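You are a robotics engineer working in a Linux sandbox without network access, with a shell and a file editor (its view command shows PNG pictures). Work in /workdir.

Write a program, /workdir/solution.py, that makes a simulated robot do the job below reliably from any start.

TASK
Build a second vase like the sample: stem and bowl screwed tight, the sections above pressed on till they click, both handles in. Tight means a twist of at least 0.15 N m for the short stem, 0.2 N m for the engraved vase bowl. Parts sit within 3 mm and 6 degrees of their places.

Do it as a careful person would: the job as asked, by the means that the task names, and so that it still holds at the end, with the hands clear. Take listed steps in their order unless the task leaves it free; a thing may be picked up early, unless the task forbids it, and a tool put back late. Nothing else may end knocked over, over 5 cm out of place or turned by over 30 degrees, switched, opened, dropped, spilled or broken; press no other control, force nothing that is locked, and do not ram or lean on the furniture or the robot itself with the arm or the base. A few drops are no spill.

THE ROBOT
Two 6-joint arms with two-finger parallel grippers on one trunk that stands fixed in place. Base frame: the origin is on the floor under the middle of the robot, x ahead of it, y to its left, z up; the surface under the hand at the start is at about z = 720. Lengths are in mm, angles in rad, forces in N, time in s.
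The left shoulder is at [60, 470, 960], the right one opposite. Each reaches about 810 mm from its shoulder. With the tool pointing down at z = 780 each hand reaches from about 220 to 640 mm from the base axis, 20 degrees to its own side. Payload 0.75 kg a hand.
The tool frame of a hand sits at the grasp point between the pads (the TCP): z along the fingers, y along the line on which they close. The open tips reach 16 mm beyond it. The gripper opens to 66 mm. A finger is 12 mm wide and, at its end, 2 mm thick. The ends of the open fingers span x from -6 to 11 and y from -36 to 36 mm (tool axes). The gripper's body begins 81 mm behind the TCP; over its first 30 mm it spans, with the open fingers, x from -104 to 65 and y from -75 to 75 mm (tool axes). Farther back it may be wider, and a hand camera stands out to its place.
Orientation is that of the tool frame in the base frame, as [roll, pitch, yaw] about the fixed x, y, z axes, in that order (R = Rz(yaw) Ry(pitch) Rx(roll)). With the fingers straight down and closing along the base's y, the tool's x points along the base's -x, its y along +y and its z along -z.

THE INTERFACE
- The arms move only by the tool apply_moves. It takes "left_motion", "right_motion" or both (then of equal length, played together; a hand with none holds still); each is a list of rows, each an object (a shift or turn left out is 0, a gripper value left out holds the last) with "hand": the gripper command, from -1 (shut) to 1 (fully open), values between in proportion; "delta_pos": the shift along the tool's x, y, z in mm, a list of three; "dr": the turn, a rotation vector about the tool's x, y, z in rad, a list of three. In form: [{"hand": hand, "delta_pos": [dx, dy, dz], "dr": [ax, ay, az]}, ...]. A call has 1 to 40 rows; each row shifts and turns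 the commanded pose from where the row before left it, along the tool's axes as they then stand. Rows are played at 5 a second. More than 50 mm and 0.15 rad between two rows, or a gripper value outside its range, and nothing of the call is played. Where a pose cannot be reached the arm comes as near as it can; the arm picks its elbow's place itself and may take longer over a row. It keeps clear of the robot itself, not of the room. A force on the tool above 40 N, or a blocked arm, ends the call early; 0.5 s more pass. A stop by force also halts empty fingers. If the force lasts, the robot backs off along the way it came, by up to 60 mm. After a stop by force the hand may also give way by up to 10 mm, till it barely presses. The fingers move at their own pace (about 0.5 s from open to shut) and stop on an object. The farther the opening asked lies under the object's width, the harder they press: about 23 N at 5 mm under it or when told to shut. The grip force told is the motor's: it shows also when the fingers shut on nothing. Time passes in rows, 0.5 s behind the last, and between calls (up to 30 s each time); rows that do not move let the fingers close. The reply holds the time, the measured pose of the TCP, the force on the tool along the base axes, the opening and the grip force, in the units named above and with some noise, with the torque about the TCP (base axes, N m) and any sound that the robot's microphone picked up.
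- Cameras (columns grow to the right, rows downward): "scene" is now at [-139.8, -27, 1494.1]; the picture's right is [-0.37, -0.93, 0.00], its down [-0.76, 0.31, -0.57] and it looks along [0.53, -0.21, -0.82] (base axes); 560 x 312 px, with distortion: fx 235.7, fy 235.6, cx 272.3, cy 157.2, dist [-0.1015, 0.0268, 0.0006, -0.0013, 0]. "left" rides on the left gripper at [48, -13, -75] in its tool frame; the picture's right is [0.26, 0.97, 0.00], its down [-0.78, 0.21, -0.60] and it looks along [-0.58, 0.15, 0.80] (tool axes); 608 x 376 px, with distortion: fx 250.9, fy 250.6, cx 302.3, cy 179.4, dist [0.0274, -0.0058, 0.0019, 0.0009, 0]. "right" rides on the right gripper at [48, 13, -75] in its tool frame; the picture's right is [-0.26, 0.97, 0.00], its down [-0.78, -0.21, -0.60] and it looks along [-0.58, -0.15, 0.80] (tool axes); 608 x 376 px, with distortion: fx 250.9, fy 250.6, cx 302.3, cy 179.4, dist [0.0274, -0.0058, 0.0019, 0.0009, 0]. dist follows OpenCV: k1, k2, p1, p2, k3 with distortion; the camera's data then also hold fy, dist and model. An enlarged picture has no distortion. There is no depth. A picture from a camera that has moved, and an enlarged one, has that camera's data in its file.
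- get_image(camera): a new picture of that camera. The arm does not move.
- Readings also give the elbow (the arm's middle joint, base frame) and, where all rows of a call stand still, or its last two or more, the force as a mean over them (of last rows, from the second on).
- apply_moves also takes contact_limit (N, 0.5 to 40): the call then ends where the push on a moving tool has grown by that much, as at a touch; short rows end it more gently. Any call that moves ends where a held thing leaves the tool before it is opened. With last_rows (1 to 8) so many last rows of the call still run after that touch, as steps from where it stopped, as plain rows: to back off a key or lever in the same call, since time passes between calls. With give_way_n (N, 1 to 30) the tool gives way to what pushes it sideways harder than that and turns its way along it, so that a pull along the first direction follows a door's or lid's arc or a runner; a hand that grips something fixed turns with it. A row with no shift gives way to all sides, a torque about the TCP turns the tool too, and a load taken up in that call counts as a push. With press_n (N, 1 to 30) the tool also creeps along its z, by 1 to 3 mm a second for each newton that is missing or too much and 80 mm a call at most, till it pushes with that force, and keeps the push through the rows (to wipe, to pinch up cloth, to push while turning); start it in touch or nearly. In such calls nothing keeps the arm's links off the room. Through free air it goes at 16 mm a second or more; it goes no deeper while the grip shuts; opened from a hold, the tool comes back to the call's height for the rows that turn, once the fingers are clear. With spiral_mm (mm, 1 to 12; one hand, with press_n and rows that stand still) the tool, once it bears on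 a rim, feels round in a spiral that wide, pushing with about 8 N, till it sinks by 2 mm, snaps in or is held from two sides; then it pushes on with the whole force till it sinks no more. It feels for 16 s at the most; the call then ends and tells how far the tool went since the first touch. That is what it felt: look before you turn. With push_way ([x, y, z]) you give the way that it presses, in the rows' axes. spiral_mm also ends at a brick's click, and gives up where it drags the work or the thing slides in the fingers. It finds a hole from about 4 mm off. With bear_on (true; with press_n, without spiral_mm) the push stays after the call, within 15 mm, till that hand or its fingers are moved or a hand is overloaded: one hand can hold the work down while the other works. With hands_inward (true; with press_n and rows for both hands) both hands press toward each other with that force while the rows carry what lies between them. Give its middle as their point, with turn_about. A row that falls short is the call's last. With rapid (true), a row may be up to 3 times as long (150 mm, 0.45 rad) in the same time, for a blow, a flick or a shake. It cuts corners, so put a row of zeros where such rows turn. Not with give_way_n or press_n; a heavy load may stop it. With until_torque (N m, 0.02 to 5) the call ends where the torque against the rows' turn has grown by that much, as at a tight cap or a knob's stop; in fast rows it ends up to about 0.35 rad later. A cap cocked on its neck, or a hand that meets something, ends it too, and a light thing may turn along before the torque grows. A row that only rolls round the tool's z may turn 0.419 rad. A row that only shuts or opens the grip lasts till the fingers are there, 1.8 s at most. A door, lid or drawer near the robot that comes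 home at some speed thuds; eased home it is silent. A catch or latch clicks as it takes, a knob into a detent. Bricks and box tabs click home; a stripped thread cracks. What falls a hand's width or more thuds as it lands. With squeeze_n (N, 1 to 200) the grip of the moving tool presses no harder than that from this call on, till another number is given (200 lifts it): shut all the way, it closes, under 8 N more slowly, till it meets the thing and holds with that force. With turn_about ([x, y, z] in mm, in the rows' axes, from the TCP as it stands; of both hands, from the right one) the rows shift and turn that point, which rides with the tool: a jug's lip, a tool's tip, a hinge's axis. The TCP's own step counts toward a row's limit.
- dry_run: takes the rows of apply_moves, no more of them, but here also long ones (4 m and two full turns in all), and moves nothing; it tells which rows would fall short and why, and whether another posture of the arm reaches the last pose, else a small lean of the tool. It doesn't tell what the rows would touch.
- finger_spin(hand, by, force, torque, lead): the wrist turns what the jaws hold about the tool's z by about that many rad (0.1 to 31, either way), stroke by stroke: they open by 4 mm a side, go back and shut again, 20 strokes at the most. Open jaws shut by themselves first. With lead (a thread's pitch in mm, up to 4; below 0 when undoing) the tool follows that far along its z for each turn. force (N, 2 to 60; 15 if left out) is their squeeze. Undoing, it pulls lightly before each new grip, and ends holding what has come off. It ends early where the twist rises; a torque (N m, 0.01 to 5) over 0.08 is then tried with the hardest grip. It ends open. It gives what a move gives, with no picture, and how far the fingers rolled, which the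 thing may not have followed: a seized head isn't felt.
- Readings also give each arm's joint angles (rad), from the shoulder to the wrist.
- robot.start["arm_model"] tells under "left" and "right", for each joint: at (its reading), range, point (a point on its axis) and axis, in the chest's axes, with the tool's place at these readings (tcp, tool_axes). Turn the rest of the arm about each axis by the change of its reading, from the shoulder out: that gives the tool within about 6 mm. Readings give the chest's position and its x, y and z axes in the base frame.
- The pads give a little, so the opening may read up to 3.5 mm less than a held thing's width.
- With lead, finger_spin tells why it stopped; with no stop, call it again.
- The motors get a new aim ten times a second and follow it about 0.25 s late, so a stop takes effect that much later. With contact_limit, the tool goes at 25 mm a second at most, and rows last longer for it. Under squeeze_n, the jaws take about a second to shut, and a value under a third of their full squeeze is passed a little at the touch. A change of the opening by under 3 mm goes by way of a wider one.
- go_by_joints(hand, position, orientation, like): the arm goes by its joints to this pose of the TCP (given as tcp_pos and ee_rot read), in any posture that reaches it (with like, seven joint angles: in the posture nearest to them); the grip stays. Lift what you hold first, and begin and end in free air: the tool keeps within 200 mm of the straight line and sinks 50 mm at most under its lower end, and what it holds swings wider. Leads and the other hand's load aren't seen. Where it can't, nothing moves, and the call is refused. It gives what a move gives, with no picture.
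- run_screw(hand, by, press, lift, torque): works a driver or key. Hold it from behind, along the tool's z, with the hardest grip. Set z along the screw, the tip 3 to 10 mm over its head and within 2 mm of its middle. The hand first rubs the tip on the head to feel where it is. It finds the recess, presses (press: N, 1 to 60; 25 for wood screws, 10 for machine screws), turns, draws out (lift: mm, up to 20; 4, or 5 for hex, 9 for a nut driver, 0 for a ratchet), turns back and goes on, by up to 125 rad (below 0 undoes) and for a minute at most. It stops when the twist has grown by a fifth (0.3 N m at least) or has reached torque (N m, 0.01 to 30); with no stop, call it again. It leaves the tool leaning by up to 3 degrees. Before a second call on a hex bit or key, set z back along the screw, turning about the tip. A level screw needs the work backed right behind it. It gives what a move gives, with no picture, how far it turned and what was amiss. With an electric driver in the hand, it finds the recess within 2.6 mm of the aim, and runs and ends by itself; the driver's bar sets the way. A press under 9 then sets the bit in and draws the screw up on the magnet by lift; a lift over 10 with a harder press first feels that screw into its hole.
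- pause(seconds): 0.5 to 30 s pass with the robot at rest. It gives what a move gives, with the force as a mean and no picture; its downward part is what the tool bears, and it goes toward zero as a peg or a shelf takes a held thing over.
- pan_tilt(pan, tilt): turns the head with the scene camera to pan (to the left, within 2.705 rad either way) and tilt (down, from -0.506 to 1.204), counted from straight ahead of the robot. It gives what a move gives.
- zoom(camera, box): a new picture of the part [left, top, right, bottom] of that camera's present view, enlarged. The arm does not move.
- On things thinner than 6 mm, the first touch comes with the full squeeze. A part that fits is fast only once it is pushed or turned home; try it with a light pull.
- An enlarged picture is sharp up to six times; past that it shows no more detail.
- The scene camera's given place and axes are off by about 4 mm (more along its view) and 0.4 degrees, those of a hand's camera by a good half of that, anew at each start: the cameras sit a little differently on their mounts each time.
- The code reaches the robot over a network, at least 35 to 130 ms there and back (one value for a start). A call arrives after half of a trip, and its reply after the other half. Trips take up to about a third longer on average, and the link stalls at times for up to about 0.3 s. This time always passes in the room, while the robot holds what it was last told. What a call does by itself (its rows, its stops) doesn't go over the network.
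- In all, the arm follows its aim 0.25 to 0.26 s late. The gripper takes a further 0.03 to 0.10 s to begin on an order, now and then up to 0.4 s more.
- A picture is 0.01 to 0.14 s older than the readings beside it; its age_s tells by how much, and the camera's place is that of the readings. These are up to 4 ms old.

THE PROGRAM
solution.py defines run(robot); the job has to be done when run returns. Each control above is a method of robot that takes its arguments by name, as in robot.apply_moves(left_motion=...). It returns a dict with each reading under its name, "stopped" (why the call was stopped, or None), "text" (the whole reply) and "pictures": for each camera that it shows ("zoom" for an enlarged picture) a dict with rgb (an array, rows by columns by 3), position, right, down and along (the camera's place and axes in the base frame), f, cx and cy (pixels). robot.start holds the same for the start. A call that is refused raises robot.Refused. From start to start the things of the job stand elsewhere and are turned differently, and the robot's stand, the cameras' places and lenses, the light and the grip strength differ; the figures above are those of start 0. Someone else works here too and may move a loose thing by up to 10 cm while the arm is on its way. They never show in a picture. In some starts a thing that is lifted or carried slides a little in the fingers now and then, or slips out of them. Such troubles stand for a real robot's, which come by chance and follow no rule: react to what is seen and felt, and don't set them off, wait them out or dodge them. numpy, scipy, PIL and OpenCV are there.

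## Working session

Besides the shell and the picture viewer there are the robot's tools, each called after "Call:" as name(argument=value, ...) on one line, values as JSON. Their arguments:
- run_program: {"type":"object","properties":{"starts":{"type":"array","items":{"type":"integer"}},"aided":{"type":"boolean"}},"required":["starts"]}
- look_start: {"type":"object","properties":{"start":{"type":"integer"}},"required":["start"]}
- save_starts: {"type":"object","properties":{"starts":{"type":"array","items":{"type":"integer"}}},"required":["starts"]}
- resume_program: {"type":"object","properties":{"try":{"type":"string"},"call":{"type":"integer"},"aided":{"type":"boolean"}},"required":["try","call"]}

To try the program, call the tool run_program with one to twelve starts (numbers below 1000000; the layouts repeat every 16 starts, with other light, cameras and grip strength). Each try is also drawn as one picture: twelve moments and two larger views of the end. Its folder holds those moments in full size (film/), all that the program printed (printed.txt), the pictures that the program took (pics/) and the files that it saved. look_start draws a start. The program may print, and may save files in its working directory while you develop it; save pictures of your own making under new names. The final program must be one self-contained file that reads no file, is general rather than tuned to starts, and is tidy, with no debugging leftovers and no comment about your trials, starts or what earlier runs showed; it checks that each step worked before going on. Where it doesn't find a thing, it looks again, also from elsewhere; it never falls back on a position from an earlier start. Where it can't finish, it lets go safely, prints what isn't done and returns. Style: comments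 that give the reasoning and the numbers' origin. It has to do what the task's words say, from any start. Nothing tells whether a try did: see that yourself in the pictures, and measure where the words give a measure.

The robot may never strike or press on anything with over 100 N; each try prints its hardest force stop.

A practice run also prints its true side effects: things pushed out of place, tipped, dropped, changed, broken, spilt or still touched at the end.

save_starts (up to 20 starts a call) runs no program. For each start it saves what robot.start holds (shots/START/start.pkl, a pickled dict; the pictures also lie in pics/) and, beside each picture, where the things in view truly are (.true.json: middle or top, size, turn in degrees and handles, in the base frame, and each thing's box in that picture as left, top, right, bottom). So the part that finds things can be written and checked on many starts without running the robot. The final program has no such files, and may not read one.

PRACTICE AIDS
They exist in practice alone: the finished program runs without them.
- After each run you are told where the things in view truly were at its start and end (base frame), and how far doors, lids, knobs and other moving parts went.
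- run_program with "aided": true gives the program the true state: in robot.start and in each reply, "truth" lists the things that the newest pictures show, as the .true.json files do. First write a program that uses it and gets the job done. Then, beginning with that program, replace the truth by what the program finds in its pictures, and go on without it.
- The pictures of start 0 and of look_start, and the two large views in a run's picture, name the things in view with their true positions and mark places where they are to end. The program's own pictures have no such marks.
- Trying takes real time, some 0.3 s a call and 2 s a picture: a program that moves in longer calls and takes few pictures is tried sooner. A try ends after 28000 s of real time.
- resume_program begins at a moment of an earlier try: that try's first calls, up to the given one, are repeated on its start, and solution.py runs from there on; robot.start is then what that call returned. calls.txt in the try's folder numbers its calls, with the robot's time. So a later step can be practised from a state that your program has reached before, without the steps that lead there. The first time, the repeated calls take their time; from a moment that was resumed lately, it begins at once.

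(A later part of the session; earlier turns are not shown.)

Call:
run_program(starts=[0,1,2,3,5,6,7,8,11,12,14,15], aided=true)

```text
start 0: the program ran to its end; ended at 1888 s after 921 calls; force stops 0; side effects: none; picture: runs/031_start0/film.png
truly, at the start (base frame, mm): vase foot middle [467.0, -12.0, 741.0], turned -84.0 degrees; black foot bead middle [481.0, 95.0, 725.0], turned 109.0 degrees; scroll handle middle [519.0, -257.0, 773.0], turned -98.0 degrees; scroll handle middle [464.0, -249.0, 773.0], turned -98.0 degrees; short stem middle [477.0, -99.0, 740.0], turned 179.0 degrees; engraved vase bowl middle [626.0, -154.0, 748.0], turned -176.0 degrees; copper band middle [375.0, 28.0, 731.0], turned 85.0 degrees; lugged shoulder middle [562.0, 83.0, 745.0], turned 176.0 degrees; copper collar middle [543.0, 6.0, 730.0], turned 76.0 degrees; black neck middle [503.0, 227.0, 741.0], turned 90.0 degrees; round knop middle [406.0, -152.0, 734.0], turned 1.0 degrees; fluted mouth middle [548.0, 166.0, 743.0], turned -94.0 degrees; handle block middle [493.0, -246.0, 732.0], turned -8.0 degrees; sample vase middle [605.0, -315.0, 864.0], turned -90.0 degrees; sample sign middle [525.0, -335.0, 733.0], turned -90.0 degrees
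truly, at the end (base frame, mm): vase foot middle [390.0, 132.0, 741.0], turned -66.0 degrees; black foot bead middle [389.0, 132.0, 747.0], turned 111.0 degrees; scroll handle middle [372.0, 98.0, 905.0], turned -118.0 degrees; scroll handle middle [408.0, 167.0, 905.0], turned 62.0 degrees; short stem middle [390.0, 132.0, 772.0], turned 21.0 degrees; engraved vase bowl middle [390.0, 132.0, 810.0], turned -69.0 degrees; copper band middle [390.0, 132.0, 843.0], turned -129.0 degrees; lugged shoulder middle [390.0, 132.0, 873.0], turned 62.0 degrees; copper collar middle [390.0, 132.0, 902.0], turned -74.0 degrees; black neck middle [390.0, 132.0, 927.0], turned -118.0 degrees; round knop middle [390.0, 132.0, 956.0], turned -68.0 degrees; fluted mouth middle [390.0, 132.0, 986.0], turned 62.0 degrees; sample vase middle [605.0, -315.0, 864.0], turned -90.0 degrees
66 prepare () Trouble: the left arm stopped: stopped in row 17 (left hand): the held thing left the tool; the commanded pose is now the measured one
157 add ('stem',) Trouble: dropped on purpose
431 add ('band',) Trouble: dropped on purpose
644 add ('knop',) Trouble: dropped on purpose
860 add_handle (2,) Trouble: something is in the way of the right hand
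The vase is built.
 921 1888 END real 3145 cpu 133

start 1: the program ran to its end; ended at 1834 s after 953 calls; force stops 0; side effects: none; picture: runs/031_start1/film.png
truly, at the start (base frame, mm): vase foot middle [375.0, -125.0, 741.0], turned 25.0 degrees; black foot bead middle [597.0, -67.0, 725.0], turned -107.0 degrees; scroll handle middle [436.0, -258.0, 773.0], turned -94.0 degrees; scroll handle middle [380.0, -254.0, 773.0], turned -94.0 degrees; short stem middle [462.0, 48.0, 740.0], turned -71.0 degrees; engraved vase bowl middle [562.0, -201.0, 748.0], turned 84.0 degrees; copper band middle [386.0, 24.0, 731.0], turned -52.0 degrees; lugged shoulder middle [405.0, 253.0, 745.0], turned 40.0 degrees; copper collar middle [531.0, 121.0, 730.0], turned 89.0 degrees; black neck middle [438.0, 173.0, 741.0], turned -13.0 degrees; round knop middle [358.0, -329.0, 734.0], turned -109.0 degrees; fluted mouth middle [481.0, -71.0, 743.0], turned 156.0 degrees; sample vase middle [555.0, -315.0, 864.0], turned -90.0 degrees; handle block middle [409.0, -249.0, 732.0], turned -4.0 degrees; sample sign middle [475.0, -335.0, 733.0], turned -90.0 degrees; spanner middle [670.0, 100.0, 725.0], turned -85.0 degrees
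truly, at the end (base frame, mm): vase foot middle [382.0, 123.0, 741.0], turned -122.0 degrees; black foot bead middle [382.0, 123.0, 747.0], turned -59.0 degrees; scroll handle middle [400.0, 158.0, 905.0], turned 63.0 degrees; scroll handle middle [364.0, -290.0, 740.0], turned 108.0 degrees; short stem middle [382.0, 123.0, 772.0], turned 85.0 degrees; engraved vase bowl middle [382.0, 123.0, 810.0], turned -45.0 degrees; copper band middle [382.0, 123.0, 843.0], turned 136.0 degrees; lugged shoulder middle [382.0, 123.0, 873.0], turned -117.0 degrees; copper collar middle [382.0, 123.0, 902.0], turned -98.0 degrees; black neck middle [382.0, 123.0, 927.0], turned -120.0 degrees; round knop middle [382.0, 123.0, 956.0], turned 5.0 degrees; fluted mouth middle [382.0, 123.0, 986.0], turned 63.0 degrees; sample vase middle [555.0, -315.0, 864.0], turned -90.0 degrees; sample sign middle [475.0, -335.0, 733.0], turned -90.0 degrees; handle block middle [403.0, -248.0, 732.0], turned -3.0 degrees
164 add ('stem',) Trouble: the left arm stopped: stopped in row 20 (left hand): the held thing left the tool; the commanded pose is now the measured one
218 add ('stem',) Trouble: something is in the way of the right hand
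233 add ('stem',) Trouble: something is in the way of the right hand
709 add_handle (1,) Trouble: the block comes up with the handle
791 add_handle (2,) Trouble: the block comes up with the handle
815 add_handle (2,) Trouble: the block comes up with the handle
836 add_handle (2,) Trouble: the block comes up with the handle
857 add_handle (2,) Trouble: the block comes up with the handle
879 add_handle (2,) Trouble: the block comes up with the handle
901 add_handle (2,) Trouble: the block comes up with the handle
918 add_handle (2,) Trouble: the right hand lost its load
935 add_handle (2,) Trouble: the fingers stopped at 0 mm instead of 7
952 add_handle (2,) Trouble: the fingers stopped at 0 mm instead of 7
Not done: put in the second handle; put the block back; check the vase
 953 1834 END real 2996 cpu 123

start 2: the program ran to its end; ended at 1590 s after 857 calls; force stops 0; side effects: none; picture: runs/031_start2/film.png
truly, at the start (base frame, mm): vase foot middle [522.0, 40.0, 741.0], turned -105.0 degrees; black foot bead middle [336.0, -266.0, 725.0], turned 67.0 degrees; scroll handle middle [439.0, -132.0, 773.0], turned -117.0 degrees; scroll handle middle [389.0, -107.0, 773.0], turned -117.0 degrees; short stem middle [407.0, 40.0, 740.0], turned -83.0 degrees; engraved vase bowl middle [532.0, -89.0, 748.0], turned -120.0 degrees; copper band middle [323.0, 73.0, 731.0], turned -84.0 degrees; lugged shoulder middle [374.0, 284.0, 745.0], turned 25.0 degrees; copper collar middle [436.0, -21.0, 730.0], turned -113.0 degrees; black neck middle [563.0, 345.0, 741.0], turned -119.0 degrees; round knop middle [463.0, 212.0, 734.0], turned -129.0 degrees; fluted mouth middle [321.0, 197.0, 743.0], turned -86.0 degrees; handle block middle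 [418.0, -113.0, 732.0], turned -27.0 degrees; sample vase middle [555.0, -215.0, 864.0], turned -90.0 degrees; sample sign middle [475.0, -235.0, 733.0], turned -90.0 degrees
truly, at the end (base frame, mm): vase foot middle [346.0, 98.0, 741.0], turned -60.0 degrees; black foot bead middle [347.0, 98.0, 747.0], turned -62.0 degrees; scroll handle middle [336.0, 60.0, 905.0], turned -105.0 degrees; scroll handle middle [356.0, 135.0, 905.0], turned 75.0 degrees; short stem middle [346.0, 98.0, 772.0], turned -37.0 degrees; engraved vase bowl middle [346.0, 98.0, 810.0], turned 99.0 degrees; copper band middle [346.0, 98.0, 843.0], turned 115.0 degrees; lugged shoulder middle [346.0, 98.0, 873.0], turned -105.0 degrees; copper collar middle [346.0, 98.0, 902.0], turned 103.0 degrees; black neck middle [346.0, 98.0, 927.0], turned 38.0 degrees; round knop middle [346.0, 98.0, 956.0], turned 43.0 degrees; fluted mouth middle [346.0, 98.0, 986.0], turned 76.0 degrees
642 add_handle (1,) Trouble: something is in the way of the right hand
695 add_handle (2,) Trouble: the left arm stopped: stopped in row 23 (left hand): the held thing left the tool; the commanded pose is now the measured one
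788 add_handle (2,) Trouble: something is in the way of the right hand
816 add_handle (2,) Trouble: something is in the way of the right hand
The vase is built.
 857 1590 END real 2762 cpu 120

start 3: the program ran to its end; ended at 1384 s after 445 calls; force stops 0; side effects: none; picture: runs/031_start3/film.png
truly, at the start (base frame, mm): vase foot middle [514.0, 129.0, 741.0], turned -98.0 degrees; black foot bead middle [309.0, 87.0, 725.0], turned -171.0 degrees; scroll handle middle [357.0, -76.0, 773.0], turned -113.0 degrees; scroll handle middle [306.0, -54.0, 773.0], turned -113.0 degrees; short stem middle [265.0, 186.0, 740.0], turned -132.0 degrees; engraved vase bowl middle [326.0, -204.0, 748.0], turned -176.0 degrees; copper band middle [424.0, 104.0, 731.0], turned -172.0 degrees; lugged shoulder middle [387.0, 238.0, 745.0], turned 10.0 degrees; copper collar middle [516.0, 311.0, 730.0], turned 99.0 degrees; black neck middle [512.0, 57.0, 741.0], turned -65.0 degrees; round knop middle [437.0, 35.0, 734.0], turned -18.0 degrees; fluted mouth middle [357.0, 367.0, 743.0], turned -163.0 degrees; handle block middle [334.0, -59.0, 732.0], turned -23.0 degrees; sample vase middle [505.0, -165.0, 864.0], turned -90.0 degrees; spanner middle [620.0, 250.0, 725.0], turned -85.0 degrees; sample sign middle [425.0, -185.0, 733.0], turned -90.0 degrees
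truly, at the end (base frame, mm): vase foot middle [292.0, 100.0, 741.0], turned 170.0 degrees; black foot bead middle [292.0, 101.0, 747.0], turned 120.0 degrees; scroll handle middle [357.0, -76.0, 773.0], turned -113.0 degrees; scroll handle middle [305.0, -54.0, 773.0], turned -113.0 degrees; short stem middle [292.0, 100.0, 772.0], turned 125.0 degrees; engraved vase bowl middle [395.0, -144.0, 743.0], turned -125.0 degrees; copper band middle [424.0, 104.0, 731.0], turned -172.0 degrees; lugged shoulder middle [387.0, 238.0, 745.0], turned 10.0 degrees; copper collar middle [516.0, 311.0, 730.0], turned 99.0 degrees; black neck middle [512.0, 57.0, 741.0], turned -65.0 degrees; round knop middle [437.0, 35.0, 734.0], turned -18.0 degrees; fluted mouth middle [357.0, 367.0, 743.0], turned -163.0 degrees
230 add ('bowl',) Trouble: the bowl is not where it was
Trouble: cannot find: bowl
Trouble: cannot find: bowl
Trouble: cannot find: bowl
Trouble: cannot find: bowl
Trouble: cannot find: bowl
Trouble: cannot find: bowl
Trouble: cannot find: bowl
Trouble: cannot find: bowl
Not done: put on the bowl; screw the bowl tight; put on the band; put on the shoulder; put on the collar; put on the neck; put on the knop; put on the mouth; put in the first handle; put in the second handle; put the block back; check the vase
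 445 1384 END real 2194 cpu 275

start 5: the program ran to its end; ended at 2413 s after 806 calls; force stops 0; side effects: tv shoulder on the floor; picture: runs/031_start5/film.png
truly, at the start (base frame, mm): vase foot middle [481.0, 83.0, 741.0], turned 111.0 degrees; black foot bead middle [394.0, -99.0, 725.0], turned 18.0 degrees; scroll handle middle [439.0, -17.0, 773.0], turned -74.0 degrees; scroll handle middle [385.0, -33.0, 773.0], turned -74.0 degrees; short stem middle [373.0, 114.0, 740.0], turned 153.0 degrees; engraved vase bowl middle [514.0, 313.0, 748.0], turned 9.0 degrees; copper band middle [269.0, 177.0, 731.0], turned 57.0 degrees; lugged shoulder middle [417.0, 272.0, 745.0], turned -104.0 degrees; copper collar middle [509.0, 230.0, 730.0], turned -83.0 degrees; black neck middle [405.0, 361.0, 741.0], turned -127.0 degrees; round knop middle [290.0, 284.0, 734.0], turned -80.0 degrees; fluted mouth middle [300.0, 405.0, 743.0], turned -80.0 degrees; handle block middle [410.0, -18.0, 732.0], turned 16.0 degrees; sample vase middle [505.0, -165.0, 864.0], turned -90.0 degrees; sample sign middle [425.0, -185.0, 733.0], turned -90.0 degrees; spanner middle [620.0, 250.0, 725.0], turned -85.0 degrees
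truly, at the end (base frame, mm): vase foot middle [293.0, 66.0, 741.0], turned -57.0 degrees; black foot bead middle [294.0, 66.0, 747.0], turned 161.0 degrees; scroll handle middle [439.0, -17.0, 773.0], turned -74.0 degrees; scroll handle middle [385.0, -33.0, 773.0], turned -74.0 degrees; short stem middle [293.0, 66.0, 772.0], turned -54.0 degrees; engraved vase bowl middle [293.0, 66.0, 810.0], turned -136.0 degrees; copper band middle [293.0, 66.0, 843.0], turned 28.0 degrees; copper collar middle [509.0, 230.0, 730.0], turned -83.0 degrees; black neck middle [405.0, 361.0, 741.0], turned -127.0 degrees; round knop middle [290.0, 284.0, 734.0], turned -80.0 degrees; fluted mouth middle [300.0, 405.0, 743.0], turned -80.0 degrees
164 add ('stem',) Trouble: something is in the way of the left hand
417 add ('shoulder',) Trouble: dropped on purpose
Trouble: cannot find: shoulder
Trouble: cannot find: shoulder
Trouble: cannot find: shoulder
Trouble: cannot find: shoulder
Trouble: cannot find: shoulder
Trouble: cannot find: shoulder
Trouble: cannot find: shoulder
Trouble: cannot find: shoulder
Not done: put on the shoulder; put on the collar; put on the neck; put on the knop; put on the mouth; put in the first handle; put in the second handle; put the block back; check the vase
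 806 2413 END real 3654 cpu 460

start 6: the program ran to its end; ended at 1679 s after 863 calls; force stops 0; side effects: tv mouth is still touched; tv handle1 is still touched; picture: runs/031_start6/film.png
truly, at the start (base frame, mm): vase foot middle [422.0, -29.0, 741.0], turned -85.0 degrees; black foot bead middle [399.0, -195.0, 725.0], turned -94.0 degrees; scroll handle middle [322.0, -221.0, 773.0], turned -76.0 degrees; scroll handle middle [267.0, -235.0, 773.0], turned -76.0 degrees; short stem middle [283.0, 6.0, 740.0], turned -4.0 degrees; engraved vase bowl middle [420.0, -127.0, 748.0], turned 86.0 degrees; copper band middle [312.0, -127.0, 731.0], turned 6.0 degrees; lugged shoulder middle [381.0, 164.0, 745.0], turned 25.0 degrees; copper collar middle [319.0, -50.0, 730.0], turned 99.0 degrees; black neck middle [389.0, 39.0, 741.0], turned -113.0 degrees; round knop middle [224.0, -67.0, 734.0], turned -141.0 degrees; fluted mouth middle [276.0, 149.0, 743.0], turned 166.0 degrees; sample vase middle [455.0, -315.0, 864.0], turned -90.0 degrees; handle block middle [293.0, -221.0, 732.0], turned 14.0 degrees; sample sign middle [375.0, -335.0, 733.0], turned -90.0 degrees; spanner middle [570.0, 100.0, 725.0], turned -85.0 degrees
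truly, at the end (base frame, mm): vase foot middle [283.0, 123.0, 742.0], turned -5.0 degrees; black foot bead middle [283.0, 123.0, 748.0], turned 162.0 degrees; scroll handle middle [297.0, 164.0, 905.0], turned 71.0 degrees; scroll handle middle [273.0, 92.0, 963.0], turned -110.0 degrees; short stem middle [283.0, 123.0, 773.0], turned 88.0 degrees; engraved vase bowl middle [284.0, 124.0, 811.0], turned -117.0 degrees; copper band middle [284.0, 125.0, 844.0], turned -159.0 degrees; lugged shoulder middle [284.0, 126.0, 874.0], turned 71.0 degrees; copper collar middle [285.0, 127.0, 903.0], turned -73.0 degrees; black neck middle [285.0, 127.0, 928.0], turned 60.0 degrees; round knop middle [286.0, 128.0, 957.0], turned -89.0 degrees; fluted mouth middle [286.0, 129.0, 987.0], turned -18.0 degrees; spanner middle [570.0, 100.0, 725.0], turned -85.0 degrees; handle block middle [299.0, -219.0, 732.0], turned 15.0 degrees; empty sachet middle [512.0, 552.0, 721.0], its own corners [[512.0, 591.0, 722.0], [504.0, 510.0, 721.0], [549.0, 560.0, 720.0], [549.0, 560.0, 720.0]], 100% lying open
125 add ('stem',) Trouble: the stem is not where it was
689 add_handle (2,) Trouble: the block comes up with the handle
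711 add_handle (2,) Trouble: the block comes up with the handle
732 add_handle (2,) Trouble: the block comes up with the handle
810 add_handle (2,) Trouble: the part does not come to rest over its place
859 add_handle (2,) Trouble: the part does not come to rest over its place
860 add_handle (2,) Trouble: the right arm cannot reach its place
861 add_handle (2,) Trouble: the right arm cannot reach its place
861 add_handle (2,) Trouble: the right arm cannot reach its place
861 add_handle (2,) Trouble: the right arm cannot reach its place
Not done: put in the second handle; put the block back; check the vase
 863 1679 END real 3091 cpu 131

start 7: the program ran to its end; ended at 1390 s after 731 calls; force stops 0; side effects: none; picture: runs/031_start7/film.png
truly, at the start (base frame, mm): vase foot middle [397.0, 107.0, 741.0], turned 58.0 degrees; black foot bead middle [490.0, 86.0, 725.0], turned 131.0 degrees; scroll handle middle [345.0, -68.0, 773.0], turned -101.0 degrees; scroll handle middle [290.0, -58.0, 773.0], turned -101.0 degrees; short stem middle [263.0, 46.0, 740.0], turned -37.0 degrees; engraved vase bowl middle [465.0, -10.0, 748.0], turned -42.0 degrees; copper band middle [279.0, 235.0, 731.0], turned 143.0 degrees; lugged shoulder middle [382.0, 458.0, 745.0], turned 88.0 degrees; copper collar middle [330.0, 356.0, 730.0], turned 100.0 degrees; black neck middle [425.0, 195.0, 741.0], turned -110.0 degrees; round knop middle [286.0, 106.0, 734.0], turned -37.0 degrees; fluted mouth middle [414.0, 284.0, 743.0], turned 3.0 degrees; sample vase middle [455.0, -165.0, 864.0], turned -90.0 degrees; handle block middle [319.0, -56.0, 732.0], turned -11.0 degrees; sample sign middle [375.0, -185.0, 733.0], turned -90.0 degrees; spanner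 middle [570.0, 250.0, 725.0], turned -85.0 degrees
truly, at the end (base frame, mm): vase foot middle [310.0, 112.0, 741.0], turned 79.0 degrees; black foot bead middle [310.0, 112.0, 747.0], turned 146.0 degrees; scroll handle middle [305.0, 74.0, 905.0], turned -96.0 degrees; scroll handle middle [314.0, 151.0, 905.0], turned 83.0 degrees; short stem middle [310.0, 112.0, 772.0], turned -116.0 degrees; engraved vase bowl middle [310.0, 112.0, 810.0], turned -158.0 degrees; copper band middle [310.0, 112.0, 843.0], turned -32.0 degrees; lugged shoulder middle [310.0, 112.0, 873.0], turned -97.0 degrees; copper collar middle [310.0, 112.0, 902.0], turned -90.0 degrees; black neck middle [310.0, 112.0, 927.0], turned 61.0 degrees; round knop middle [310.0, 112.0, 956.0], turned -173.0 degrees; fluted mouth middle [310.0, 112.0, 986.0], turned 174.0 degrees
232 add ('bowl',) Trouble: the bowl is not where it was
282 add ('bowl',) Trouble: the left arm cannot reach its place
The vase is built.
 731 1390 END real 2512 cpu 122

start 8: the program ran to its end; ended at 1974 s after 981 calls; force stops 0; side effects: none; picture: runs/031_start8/film.png
truly, at the start (base frame, mm): vase foot middle [487.0, 88.0, 741.0], turned 175.0 degrees; black foot bead middle [445.0, -11.0, 725.0], turned 63.0 degrees; scroll handle middle [400.0, -97.0, 773.0], turned -89.0 degrees; scroll handle middle [344.0, -99.0, 773.0], turned -89.0 degrees; short stem middle [318.0, 49.0, 740.0], turned 122.0 degrees; engraved vase bowl middle [580.0, 238.0, 748.0], turned 124.0 degrees; copper band middle [377.0, 254.0, 731.0], turned -149.0 degrees; lugged shoulder middle [464.0, 341.0, 745.0], turned 2.0 degrees; copper collar middle [507.0, 253.0, 730.0], turned 3.0 degrees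; black neck middle [558.0, 313.0, 741.0], turned -14.0 degrees; round knop middle [412.0, 135.0, 734.0], turned -158.0 degrees; fluted mouth middle [447.0, 442.0, 743.0], turned -94.0 degrees; handle block middle [372.0, -91.0, 732.0], turned 1.0 degrees; sample vase middle [555.0, -165.0, 864.0], turned -90.0 degrees; spanner middle [670.0, 250.0, 725.0], turned -85.0 degrees; sample sign middle [475.0, -185.0, 733.0], turned -90.0 degrees
truly, at the end (base frame, mm): vase foot middle [342.0, 99.0, 741.0], turned -118.0 degrees; black foot bead middle [342.0, 99.0, 747.0], turned 136.0 degrees; scroll handle middle [354.0, 136.0, 905.0], turned 72.0 degrees; scroll handle middle [330.0, 63.0, 905.0], turned -108.0 degrees; short stem middle [342.0, 99.0, 772.0], turned -140.0 degrees; engraved vase bowl middle [342.0, 99.0, 810.0], turned -128.0 degrees; copper band middle [342.0, 99.0, 843.0], turned 23.0 degrees; lugged shoulder middle [342.0, 99.0, 873.0], turned -108.0 degrees; copper collar middle [342.0, 99.0, 902.0], turned 171.0 degrees; black neck middle [342.0, 99.0, 927.0], turned 139.0 degrees; round knop middle [342.0, 99.0, 956.0], turned -25.0 degrees; fluted mouth middle [342.0, 99.0, 986.0], turned 28.0 degrees
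429 add ('shoulder',) Trouble: dropped on purpose
515 add ('collar',) Trouble: the collar is not where it was
664 add ('mouth',) Trouble: something is in the way of the left hand
706 add_handle (1,) Trouble: dropped on purpose
750 add_handle (1,) Trouble: the fingers stopped at 0 mm instead of 7
764 add_handle (1,) Trouble: the fingers stopped at 0 mm instead of 7
779 add_handle (1,) Trouble: the fingers stopped at 0 mm instead of 7
866 add_handle (1,) Trouble: the part does not come to rest over its place
The vase is built.
 981 1974 END real 3453 cpu 160

start 11: the program ran to its end; ended at 1805 s after 928 calls; force stops 0; side effects: none; picture: runs/031_start11/film.png
truly, at the start (base frame, mm): vase foot middle [489.0, 54.0, 741.0], turned 155.0 degrees; black foot bead middle [419.0, -56.0, 725.0], turned 16.0 degrees; scroll handle middle [473.0, -171.0, 773.0], turned -101.0 degrees; scroll handle middle [419.0, -160.0, 773.0], turned -101.0 degrees; short stem middle [364.0, 46.0, 740.0], turned 151.0 degrees; engraved vase bowl middle [337.0, -75.0, 748.0], turned -80.0 degrees; copper band middle [321.0, 170.0, 731.0], turned -178.0 degrees; lugged shoulder middle [342.0, 297.0, 745.0], turned 166.0 degrees; copper collar middle [488.0, 253.0, 730.0], turned 162.0 degrees; black neck middle [425.0, 292.0, 741.0], turned -142.0 degrees; round knop middle [485.0, -60.0, 734.0], turned 23.0 degrees; fluted mouth middle [436.0, 182.0, 743.0], turned 166.0 degrees; spanner middle [620.0, 150.0, 725.0], turned -85.0 degrees; sample vase middle [505.0, -265.0, 864.0], turned -90.0 degrees; handle block middle [447.0, -158.0, 732.0], turned -11.0 degrees; dot punch middle [764.0, 230.0, 789.0], turned -90.0 degrees
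truly, at the end (base frame, mm): vase foot middle [331.0, 152.0, 741.0], turned 175.0 degrees; black foot bead middle [331.0, 151.0, 747.0], turned -101.0 degrees; scroll handle middle [319.0, 114.0, 905.0], turned -108.0 degrees; scroll handle middle [343.0, 189.0, 905.0], turned 72.0 degrees; short stem middle [331.0, 152.0, 772.0], turned 149.0 degrees; engraved vase bowl middle [331.0, 152.0, 810.0], turned 21.0 degrees; copper band middle [331.0, 152.0, 843.0], turned 18.0 degrees; lugged shoulder middle [331.0, 152.0, 873.0], turned -108.0 degrees; copper collar middle [331.0, 152.0, 902.0], turned -54.0 degrees; black neck middle [331.0, 152.0, 927.0], turned 13.0 degrees; round knop middle [331.0, 152.0, 956.0], turned -73.0 degrees; fluted mouth middle [331.0, 152.0, 986.0], turned -18.0 degrees; sample vase middle [505.0, -265.0, 864.0], turned -90.0 degrees
647 add_handle (1,) Trouble: something is in the way of the right hand
675 add_handle (1,) Trouble: something is in the way of the right hand
693 add_handle (1,) Trouble: something is in the way of the right hand
719 add_handle (1,) Trouble: something is in the way of the right hand
800 add_handle (2,) Trouble: the left arm stopped: stopped in row 20 (left hand): the held thing left the tool; the commanded pose is now the measured one
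The vase is built.
 928 1804 END real 3061 cpu 119

start 12: the program ran to its end; ended at 1340 s after 703 calls; force stops 0; side effects: tv knop is still touched; picture: runs/031_start12/film.png
truly, at the start (base frame, mm): vase foot middle [374.0, 132.0, 741.0], turned 11.0 degrees; black foot bead middle [288.0, 150.0, 725.0], turned 17.0 degrees; scroll handle middle [358.0, -103.0, 773.0], turned -107.0 degrees; scroll handle middle [304.0, -86.0, 773.0], turned -107.0 degrees; short stem middle [445.0, 243.0, 740.0], turned 109.0 degrees; engraved vase bowl middle [510.0, 185.0, 748.0], turned 2.0 degrees; copper band middle [306.0, 284.0, 731.0], turned -141.0 degrees; lugged shoulder middle [460.0, 442.0, 745.0], turned -176.0 degrees; copper collar middle [536.0, 301.0, 730.0], turned -131.0 degrees; black neck middle [325.0, 466.0, 741.0], turned -164.0 degrees; round knop middle [436.0, 354.0, 734.0], turned 30.0 degrees; fluted mouth middle [309.0, 371.0, 743.0], turned -94.0 degrees; handle block middle [333.0, -88.0, 732.0], turned -17.0 degrees; sample vase middle [505.0, -115.0, 864.0], turned -90.0 degrees; sample sign middle [425.0, -135.0, 733.0], turned -90.0 degrees; spanner middle [620.0, 300.0, 725.0], turned -85.0 degrees
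truly, at the end (base frame, mm): vase foot middle [332.0, 92.0, 741.0], turned -106.0 degrees; black foot bead middle [332.0, 92.0, 747.0], turned -103.0 degrees; scroll handle middle [358.0, -103.0, 773.0], turned -107.0 degrees; scroll handle middle [304.0, -86.0, 773.0], turned -107.0 degrees; short stem middle [332.0, 92.0, 772.0], turned -59.0 degrees; engraved vase bowl middle [332.0, 92.0, 810.0], turned -69.0 degrees; copper band middle [332.0, 92.0, 843.0], turned -147.0 degrees; lugged shoulder middle [332.0, 92.0, 873.0], turned 64.0 degrees; copper collar middle [332.0, 92.0, 902.0], turned -168.0 degrees; black neck middle [332.0, 92.0, 927.0], turned -36.0 degrees; round knop middle [277.0, -499.0, 1081.0], turned -9.0 degrees; fluted mouth middle [309.0, 371.0, 743.0], turned -94.0 degrees
429 add ('neck',) Trouble: dropped on purpose
516 add ('knop',) Trouble: dropped on purpose
601 add ('knop',) Trouble: the part does not come to rest over its place
630 add ('knop',) Trouble: something is in the way of the right hand
Trouble: there is no place for the knop
650 add ('knop',) Trouble: something is in the way of the right hand
665 add ('knop',) Trouble: something is in the way of the right hand
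Trouble: there is no place for the knop
679 add ('knop',) Trouble: something is in the way of the right hand
698 add ('knop',) Trouble: something is in the way of the right hand
Not done: put on the knop; put on the mouth; put in the first handle; put in the second handle; put the block back; check the vase
 703 1340 END real 2540 cpu 113

start 14: the program ran to its end; ended at 1406 s after 734 calls; force stops 0; side effects: none; picture: runs/031_start14/film.png
truly, at the start (base frame, mm): vase foot middle [224.0, 352.0, 741.0], turned -133.0 degrees; black foot bead middle [228.0, 208.0, 725.0], turned -105.0 degrees; scroll handle middle [364.0, -135.0, 773.0], turned -83.0 degrees; scroll handle middle [309.0, -142.0, 773.0], turned -83.0 degrees; short stem middle [405.0, 102.0, 740.0], turned -105.0 degrees; engraved vase bowl middle [429.0, 20.0, 748.0], turned 156.0 degrees; copper band middle [314.0, 214.0, 731.0], turned -174.0 degrees; lugged shoulder middle [259.0, -7.0, 745.0], turned 17.0 degrees; copper collar middle [480.0, 131.0, 730.0], turned -8.0 degrees; black neck middle [353.0, -6.0, 741.0], turned -164.0 degrees; round knop middle [448.0, -168.0, 734.0], turned 113.0 degrees; fluted mouth middle [398.0, 192.0, 743.0], turned -93.0 degrees; handle block middle [336.0, -131.0, 732.0], turned 7.0 degrees; sample vase middle [455.0, -265.0, 864.0], turned -90.0 degrees; sample sign middle [375.0, -285.0, 733.0], turned -90.0 degrees; spanner middle [570.0, 150.0, 725.0], turned -85.0 degrees
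truly, at the end (base frame, mm): vase foot middle [301.0, 101.0, 741.0], turned 8.0 degrees; black foot bead middle [301.0, 101.0, 747.0], turned -113.0 degrees; scroll handle middle [288.0, 64.0, 905.0], turned -110.0 degrees; scroll handle middle [314.0, 137.0, 905.0], turned 70.0 degrees; short stem middle [301.0, 101.0, 772.0], turned -133.0 degrees; engraved vase bowl middle [301.0, 101.0, 810.0], turned -126.0 degrees; copper band middle [301.0, 101.0, 843.0], turned -7.0 degrees; lugged shoulder middle [301.0, 101.0, 873.0], turned 70.0 degrees; copper collar middle [301.0, 101.0, 902.0], turned 160.0 degrees; black neck middle [301.0, 101.0, 927.0], turned 18.0 degrees; round knop middle [301.0, 101.0, 956.0], turned -169.0 degrees; fluted mouth middle [301.0, 101.0, 986.0], turned 71.0 degrees; sample vase middle [455.0, -265.0, 864.0], turned -90.0 degrees; sample sign middle [375.0, -285.0, 733.0], turned -90.0 degrees; empty sachet middle [511.0, 602.0, 721.0], its own corners [[512.0, 641.0, 722.0], [504.0, 560.0, 721.0], [549.0, 610.0, 720.0], [549.0, 610.0, 720.0]], 100% lying open
The vase is built.
 734 1406 END real 2492 cpu 105

start 15: the program ran to its end; ended at 2679 s after 1001 calls; force stops 0; side effects: none; picture: runs/031_start15/film.png
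truly, at the start (base frame, mm): vase foot middle [443.0, 120.0, 741.0], turned 18.0 degrees; black foot bead middle [305.0, -79.0, 725.0], turned 14.0 degrees; scroll handle middle [305.0, -174.0, 773.0], turned -87.0 degrees; scroll handle middle [249.0, -178.0, 773.0], turned -87.0 degrees; short stem middle [401.0, 382.0, 740.0], turned -123.0 degrees; engraved vase bowl middle [425.0, -24.0, 748.0], turned 81.0 degrees; copper band middle [334.0, 146.0, 731.0], turned 70.0 degrees; lugged shoulder middle [462.0, 232.0, 745.0], turned -55.0 degrees; copper collar middle [232.0, 199.0, 730.0], turned 57.0 degrees; black neck middle [306.0, 29.0, 741.0], turned 121.0 degrees; round knop middle [308.0, 266.0, 734.0], turned 133.0 degrees; fluted mouth middle [312.0, 349.0, 743.0], turned 60.0 degrees; sample vase middle [455.0, -215.0, 864.0], turned -90.0 degrees; handle block middle [277.0, -169.0, 732.0], turned 3.0 degrees; spanner middle [570.0, 200.0, 725.0], turned -85.0 degrees; sample sign middle [375.0, -235.0, 733.0], turned -90.0 degrees
truly, at the end (base frame, mm): vase foot middle [293.0, 51.0, 741.0], turned -101.0 degrees; black foot bead middle [293.0, 51.0, 747.0], turned -75.0 degrees; scroll handle middle [309.0, -129.0, 725.0], turned 86.0 degrees; scroll handle middle [252.0, -178.0, 773.0], turned -87.0 degrees; short stem middle [293.0, 51.0, 772.0], turned 69.0 degrees; engraved vase bowl middle [293.0, 51.0, 810.0], turned 45.0 degrees; copper band middle [293.0, 51.0, 843.0], turned 65.0 degrees; lugged shoulder middle [293.0, 51.0, 873.0], turned -115.0 degrees; copper collar middle [293.0, 51.0, 902.0], turned -62.0 degrees; black neck middle [293.0, 51.0, 927.0], turned 113.0 degrees; round knop middle [293.0, 51.0, 956.0], turned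 125.0 degrees; fluted mouth middle [293.0, 51.0, 986.0], turned 21.0 degrees; sample vase middle [455.0, -215.0, 864.0], turned -90.0 degrees
447 add ('collar',) Trouble: the collar is not where it was
493 add ('collar',) Trouble: dropped on purpose
651 add_handle (1,) Trouble: dropped on purpose
Trouble: cannot find: handle
Trouble: cannot find: handle
Trouble: cannot find: handle
Trouble: cannot find: handle
Trouble: cannot find: handle
Trouble: cannot find: handle
Trouble: cannot find: handle
Trouble: cannot find: handle
Not done: put in the first handle; put in the second handle; put the block back; check the vase
1001 2678 END real 3864 cpu 292
```

```bash
cd /workdir; awk '/STEP 13/,0' runs/031_start1/log.txt | grep -v "confirm \(sample\|sign\|foot\)" | cut -c1-200 | head -150
```

```text
 691 1349 STEP 13 put in the first handle real 2370
 691 1349   take handle right lean 0.52 cost 0.8
 694 1359    confirm block True match 0.73 moved [0.7 1.8 2.6] err [ 2.4 -3.6]
 699 1368       settle 5 calls [-0.37 -0.45 -1.13] [ 0.2  0.1 -0.2] elbow 2.18
 702 1372       lower 17.1 [-0.92 -0.12 -0.04] F [ 0.6 -0.5  1.4]
 703 1373       close gap 7.2 of 7.3 hold [36.53 -1.62 78.68]
 705 1376       block match 0.06 z 6
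 705 1376       block match 0.79 z 21
 709 1384  TROUBLE the block comes up with the handle draw_handle < fetch_handle < add_handle < logged
 709 1384  RECOVER
 717 1397    confirm block True match 0.75 moved [-3.2 -1.9 -2.6] err [ 2.3 -5.5]
 717 1397   take handle right lean 0.52 cost 0.7
 719 1407    confirm block True match 0.76 moved [0.4 2.4 2.7] err [ 2.6 -3.1]
 722 1412       settle 3 calls [-0.27  0.74  0.16] [ 0.1 -0.4  0.1] elbow 1.97
 725 1415       lower 15.8 [0.17 0.47 0.35] F [0.6 0.4 0.7]
 726 1417       close gap 7.1 of 7.3 hold [36.67  0.14 80.05]
 728 1419       block match 0.87 z 3
 728 1419       block match 0.01 z 22
 728 1419       skim 111 load height 33 max 178 end 178
 731 1440    watch left True moved far 239 slope 0.29
 732 1440       regard 0.96 [-0.81  0.03  0.32] [ 0.1 -2.9  0. ]
 735 1444     observe first vase 713:0.95 top 0:0.00 fing 0.53 part 243:0.92 slid [ 0.5  0.  -0.3] vase [-0.4 -0.3 -1.2] cam [-2.   2.2 -3. ] rel [-1.2  -1.78] z 167.0 tilt 1.6
 740 1454       settle 5 calls [ 0.22  0.08 -0.82] [ 0.1 -0.   0. ] elbow 0.88
 742 1454     observe  vase 712:0.94 top 0:0.00 fing 0.52 part 247:0.94 slid [ 0.1  0.1 -0.2] vase [-0.1 -0.   0.2] cam [-1.8  1.8 -2.7] rel [-0.32 -0.21] z 159.0 tilt 0.2
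 748 1462       lower 14.7 [-0.17 -0.24  0.  ] F [1.1 0.6 2.8]
 750 1462     observe  vase 759:0.94 top 0:0.00 fing 0.49 part 156:0.94 slid [0.1 0.2 0.6] vase [ 0.1 -0.3  0.2] cam [-1.6  1.1 -2.7] rel [-0.41  0.31] z 143.5 tilt 0.0
 753 1469 STEP 14 put in the second handle real 2545
 760 1502    watch right True moved far 240 slope 0.13
 763 1504     observe first vase 746:0.81 top 61:0.59 fing 0.86 vase [ 0.2 -1.   3.1] cam [1.  1.3 2.5] rel [ 0.11 -0.09] z 244.7 tilt 0.8
 766 1510       settle 3 calls [-0.52 -0.11 -1.8 ] [0.4 0.1 0.2] elbow 1.07
 768 1512       lower 8.8 [-0.54  0.52  0.05] F [ 3.  -3.6  2. ]
 769 1515       close gap 53.5 of 52.1 hold [  4.74   1.68 297.59]
 770 1520       orbit 3.1 [-2.27 -1.88  1.99] F [ 4.  -3.4  3. ] tz 0.27 gap 53.6
 775 1526    lug error 0.02
 775 1526   take handle right lean 0.52 cost 0.8
 778 1539    confirm block True match 0.85 moved [ 0.4  0.5 -0.6] err [ 3.  -2.7]
 781 1544       settle 3 calls [-0.58 -0.63 -1.91] [-0.1  0.2 -0. ] elbow 2.18
 784 1548       lower 17.9 [-0.52  0.33 -0.28] F [1.2 0.6 2. ]
 785 1549       close gap 7.5 of 7.3 hold [36.73 -0.88 78.48]
 787 1552       block match 0.07 z 3
 787 1552       block match 0.92 z 22
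 791 1560  TROUBLE the block comes up with the handle draw_handle < fetch_handle < add_handle < logged
 791 1560  RECOVER
 800 1576    confirm block True match 0.74 moved [-1.7 -2.5 -2.1] err [ 2.3 -5.1]
 800 1576   take handle right lean 0.52 cost 0.8
 802 1585    confirm block True match 0.84 moved [0.7 2.2 2.4] err [ 3.  -2.9]
 805 1589       settle 3 calls [0.17 0.62 0.35] [ 0.1 -0.5 -0.1] elbow 2.17
 808 1593       lower 15.7 [ 0.1   0.51 -0.57] F [ 1.7 -0.4  1.3]
 809 1594       close gap 7.4 of 7.3 hold [35.99  0.05 79.24]
 811 1597       block match 0.08 z 4
 811 1597       block match 0.93 z 19
 815 1605  TROUBLE the block comes up with the handle draw_handle < fetch_handle < add_handle < logged
 815 1605  RECOVER
 822 1611    confirm block True match 0.72 moved [-1.6 -3.2 -2.2] err [ 2.4 -5.1]
 822 1611   take handle right lean 0.52 cost 0.9
 824 1620    confirm block True match 0.83 moved [0.8 2.2 2.2] err [ 3.2 -2.8]
 827 1625       settle 3 calls [-0.1   0.36  0.38] [ 0.3 -0.5 -0.1] elbow 2.17
 829 1628       lower 15.6 [0.37 0.63 0.36] F [ 0.2 -0.3  1.5]
 830 1629       close gap 7.0 of 7.3 hold [37.8   0.07 79.21]
 832 1632       block match 0.09 z 4
 832 1632       block match 0.92 z 19
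 836 1640  TROUBLE the block comes up with the handle draw_handle < fetch_handle < add_handle < logged
 836 1640  RECOVER
 843 1646    confirm block True match 0.73 moved [-2.7 -2.2 -2.1] err [ 1.5 -5. ]
 843 1646   take handle right lean 0.52 cost 1.2
 845 1655    confirm block True match 0.84 moved [0.8 2.  2. ] err [ 2.2 -3. ]
 848 1660       settle 3 calls [-0.16  0.27  0.5 ] [ 0.1 -0.3  0.1] elbow 2.18
 850 1663       lower 15.5 [-0.46  0.18  0.53] F [0.8 0.7 1.4]
 851 1664       close gap 7.1 of 7.3 hold [37.57 -0.06 79.25]
 853 1667       block match 0.06 z 2
 853 1667       block match 0.92 z 21
 857 1675  TROUBLE the block comes up with the handle draw_handle < fetch_handle < add_handle < logged
 857 1675  RECOVER
 864 1681    confirm block True match 0.75 moved [-0.8 -2.  -2.2] err [ 2.4 -5. ]
 864 1681   take handle right lean 0.52 cost 1.8
 866 1689    confirm block True match 0.84 moved [1.  2.3 2.2] err [ 3.4 -2.7]
 869 1694       settle 3 calls [-0.43  0.07 -0.64] [ 0.2 -0.3  0.2] elbow 2.18
 872 1698       lower 16.7 [-0.55  0.3  -1.27] F [-0.3  0.5  0.4]
 873 1699       close gap 7.3 of 7.3 hold [37.01 -0.56 78.31]
 875 1702       block match 0.06 z 0
 875 1702       block match 0.92 z 20
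 879 1709  TROUBLE the block comes up with the handle draw_handle < fetch_handle < add_handle < logged
 879 1709  RECOVER
 886 1715    confirm block True match 0.74 moved [-1.5 -2.5 -2. ] err [ 1.8 -5.1]
 886 1715   take handle right lean 0.52 cost 1.6
 888 1724    confirm block True match 0.84 moved [1.2 2.1 2. ] err [ 3. -3.]
 891 1728       settle 3 calls [-0.1   0.26 -1.05] [ 0.  -0.3  0. ] elbow 2.18
 894 1732       lower 17.1 [0.15 0.85 0.36] F [0.6 0.2 1.1]
 895 1733       close gap 7.2 of 7.3 hold [36.62 -0.83 79.23]
 897 1736       block match 0.08 z 3
 897 1736       block match 0.91 z 18
 901 1743  TROUBLE the block comes up with the handle draw_handle < fetch_handle < add_handle < logged
 901 1743  RECOVER
 908 1750    confirm block True match 0.76 moved [-2.4 -2.2 -2.3] err [ 1.6 -5.2]
 908 1750   take handle right lean 0.65 cost 2.7
 910 1758    confirm block True match 0.87 moved [1.2 2.2 3. ] err [ 2.7 -3. ]
 913 1763       settle 3 calls [-0.89  0.42 -0.38] [ 0.3 -0.3  0.1] elbow 2.22
 916 1766       lower 16.4 [-0.44  0.94  0.15] F [ 0.3 -0.2  1.1]
 917 1768       close gap 6.9 of 7.3 hold [46.41  0.7  74.51]
 918 1770  TROUBLE the right hand lost its load play < send < follow < glide < rise < draw_handle
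 918 1770  RECOVER
 927 1780    confirm block True match 0.30 moved [ 1.5 -0.1 -3.8] err [ 2.2 -5.1]
 927 1780   take handle right lean 0.80 cost 2.5
 929 1789    confirm block True match 0.23 moved [0.7 2.1 4. ] err [ 3.  -3.1]
 931 1793       settle 2 calls [-0.14  0.83 -0.19] [ 0.1 -0.5  0.2] elbow 2.27
 934 1796       lower 16.2 [-0.    0.2   0.05] F [ 0.6 -0.2  0.8]
 935 1798       close gap 0.1 of 7.3 hold None
 935 1798  TROUBLE the fingers stopped at 0 mm instead of 7 close_on < close_on < draw_handle < fetch_handle < add_handle < logged
 935 1798  RECOVER
 944 1808    confirm block True match 0.31 moved [-0.9 -2.  -3.7] err [ 2.1 -5.1]
 944 1808   take handle right lean 0.80 cost 2.2
 946 1817    confirm block True match 0.22 moved [0.7 2.  3.8] err [ 2.8 -3. ]
 949 1822       settle 3 calls [0.29 0.32 0.09] [ 0.4 -0.6  0. ] elbow 2.27
 951 1825       lower 16.0 [0.39 0.05 0.57] F [ 0.8 -0.2  1.8]
 952 1826       close gap 0.0 of 7.3 hold None
 952 1826  TROUBLE the fingers stopped at 0 mm instead of 7 close_on < close_on < draw_handle < fetch_handle < add_handle < logged
 953 1834 END real 2996 cpu 123
```

```bash
cd /workdir; grep -B7 -A0 "block match" runs/031_start{0,2,6,7,8,11,14,15}/log.txt | grep "block match\|lower\|close\|take" | sed 's/runs.031_//; s/.log.txt//' | cut -c1-120 | paste - - - - - | awk '{$1=$1};1' | cut -c1-330 | head -40
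```

```text
start0- 737 1522 take handle right lean 0.65 cost 1.2 start0- 746 1541 lower 16.6 [-1.4 0.28 -1. ] F [ 0.1 -0.2 1.3] start0- 747 1543 close gap 7.1 of 7.3 hold [44.84 -1.43 73.86] start0: 749 1545 block match 0.81 z -1 start0: 749 1545 block match 0.01 z 14
start0- 823 1705 take handle right lean 0.52 cost 0.9 start0- 835 1727 lower 17.0 [-1.42 -0.11 -0.31] F [ 1.1 -0.6 0.9] start0- 836 1729 close gap 7.2 of 7.3 hold [36.11 -0.42 79.69] start0: 838 1731 block match 0.82 z 0 start0: 838 1731 block match 0.04 z 18
start2- 599 1104 take handle right lean 0.52 cost 0.5 start2- 606 1118 lower 17.4 [-1.01 0.51 0.34] F [ 0.3 -0.7 0.8] start2- 607 1120 close gap 7.0 of 7.3 hold [35.62 0.3 80.08] start2: 609 1122 block match 0.67 z -2 start2: 609 1122 block match 0.01 z 15
start2- 748 1392 take handle right lean 0.52 cost 0.6 start2- 756 1411 lower 16.1 [-1.13 -0.01 -0.83] F [-0.6 0.5 1.4] start2- 757 1412 close gap 7.4 of 7.3 hold [34.65 -1.03 79.21] start2: 759 1415 block match 0.50 z -2 start2: 759 1415 block match 0.00 z 15
start6- 586 1167 take handle right lean 0.52 cost 0.8 start6- 593 1183 lower 16.5 [-0.05 0.17 -0.16] F [ 0.6 -0.4 1.5] start6- 594 1185 close gap 7.4 of 7.3 hold [37.07 0.98 78.85] start6: 596 1187 block match 0.77 z 1 start6: 596 1187 block match 0.02 z 16
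start6- 674 1346 take handle right lean 0.52 cost 0.8 start6- 682 1366 lower 15.3 [-0.32 0.17 -0.71] F [-0.3 0. 1.2] start6- 683 1368 close gap 7.1 of 7.3 hold [36.52 -0.53 79.02] start6: 685 1370 block match 0.07 z -1 start6: 685 1370 block match 0.80 z 19
start6- 697 1393 take handle right lean 0.52 cost 0.9 start6- 704 1410 lower 15.9 [-0.56 0.19 0.11] F [1.1 0.4 1. ] start6- 705 1412 close gap 7.0 of 7.3 hold [37.38 -0.33 78.77] start6: 707 1414 block match 0.07 z 2 start6: 707 1414 block match 0.81 z 17
start6- 718 1429 take handle right lean 0.52 cost 1.0 start6- 725 1447 lower 16.5 [-0.21 0.23 -0.04] F [-0.2 0.5 1.2] start6- 726 1448 close gap 7.1 of 7.3 hold [37.57 0.1 78.99] start6: 728 1451 block match 0.06 z 1 start6: 728 1451 block match 0.81 z 19
start6- 739 1466 take handle right lean 0.42 cost 1.6 start6- 747 1484 lower 17.0 [-0.24 0.2 0.43] F [-0.1 0.8 1.6] start6- 748 1485 close gap 7.0 of 7.3 hold [30.64 -0.55 82.47] start6: 750 1488 block match 0.81 z -0 start6: 750 1488 block match 0.04 z 13
start7- 591 1111 take handle right lean 0.52 cost 0.6 start7- 598 1124 lower 17.7 [-1.22 0.02 -0.37] F [1.1 0.6 1.4] start7- 599 1126 close gap 7.1 of 7.3 hold [36.42 -1.06 79.07] start7: 601 1128 block match 0.81 z -2 start7: 601 1128 block match 0.02 z 15
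start7- 649 1234 take handle right lean 0.42 cost 1.0 start7- 658 1254 lower 15.3 [-0.16 0.77 0.05] F [0.3 0.3 1.6] start7- 659 1255 close gap 7.2 of 7.3 hold [30.52 -1.25 82.3 ] start7: 661 1258 block match 0.86 z -0 start7: 661 1258 block match 0.04 z 20
start8- 689 1323 take handle right lean 0.52 cost 0.6 start8- 698 1341 lower 17.7 [-1.18 0.69 -0.89] F [0.6 1.2 1.9] start8- 699 1342 close gap 7.3 of 7.3 hold [37.66 0.28 77.97] start8: 701 1345 block match 0.86 z 4 start8: 701 1345 block match 0.03 z 19
start8- 940 1879 take handle right lean 0.52 cost 0.8 start8- 947 1896 lower 17.2 [-0.81 0.27 0.55] F [1.4 1.1 1. ] start8- 948 1898 close gap 7.1 of 7.3 hold [38.29 -0.9 79.45] start8: 950 1900 block match 0.95 z 4 start8: 950 1900 block match 0.03 z 19
start11- 586 1152 take handle right lean 0.42 cost 3.4 start11- 593 1167 lower 16.9 [0.23 0.2 0.3 ] F [0.1 0.9 0.8] start11- 594 1168 close gap 7.1 of 7.3 hold [29.94 0.06 82.88] start11: 596 1171 block match 0.73 z -3 start11: 596 1171 block match 0.02 z 16
start11- 850 1643 take handle right lean 0.52 cost 0.5 start11- 863 1666 lower 17.6 [-0.38 0.22 -0.7 ] F [-0.4 0.4 1.4] start11- 864 1668 close gap 7.1 of 7.3 hold [35.72 0.51 79.1 ] start11: 866 1670 block match 0.72 z -3 start11: 866 1670 block match 0.03 z 15
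start14- 604 1128 take handle right lean 0.52 cost 0.7 start14- 611 1144 lower 18.3 [-0.38 -0.19 0.58] F [-0.2 0.9 1.6] start14- 612 1146 close gap 6.9 of 7.3 hold [36.65 0.15 80.2 ] start14: 614 1148 block match 0.76 z -2 start14: 614 1148 block match 0.02 z 15
start14- 693 1308 take handle right lean 0.42 cost 1.5 start14- 701 1327 lower 17.7 [-0.04 -0.27 0.38] F [0.1 0.4 0.9] start14- 702 1328 close gap 7.0 of 7.3 hold [28.97 1.27 83.13] start14: 704 1331 block match 0.83 z -1 start14: 704 1331 block match 0.00 z 17
start15- 637 1296 take handle right lean 0.52 cost 0.8 start15- 644 1312 lower 17.2 [-0.92 0.34 0.56] F [0.1 0. 1.4] start15- 645 1314 close gap 7.4 of 7.3 hold [37.31 -0.06 80.04] start15: 647 1317 block match 0.82 z -0 start15: 647 1317 block match 0.03 z 16
```

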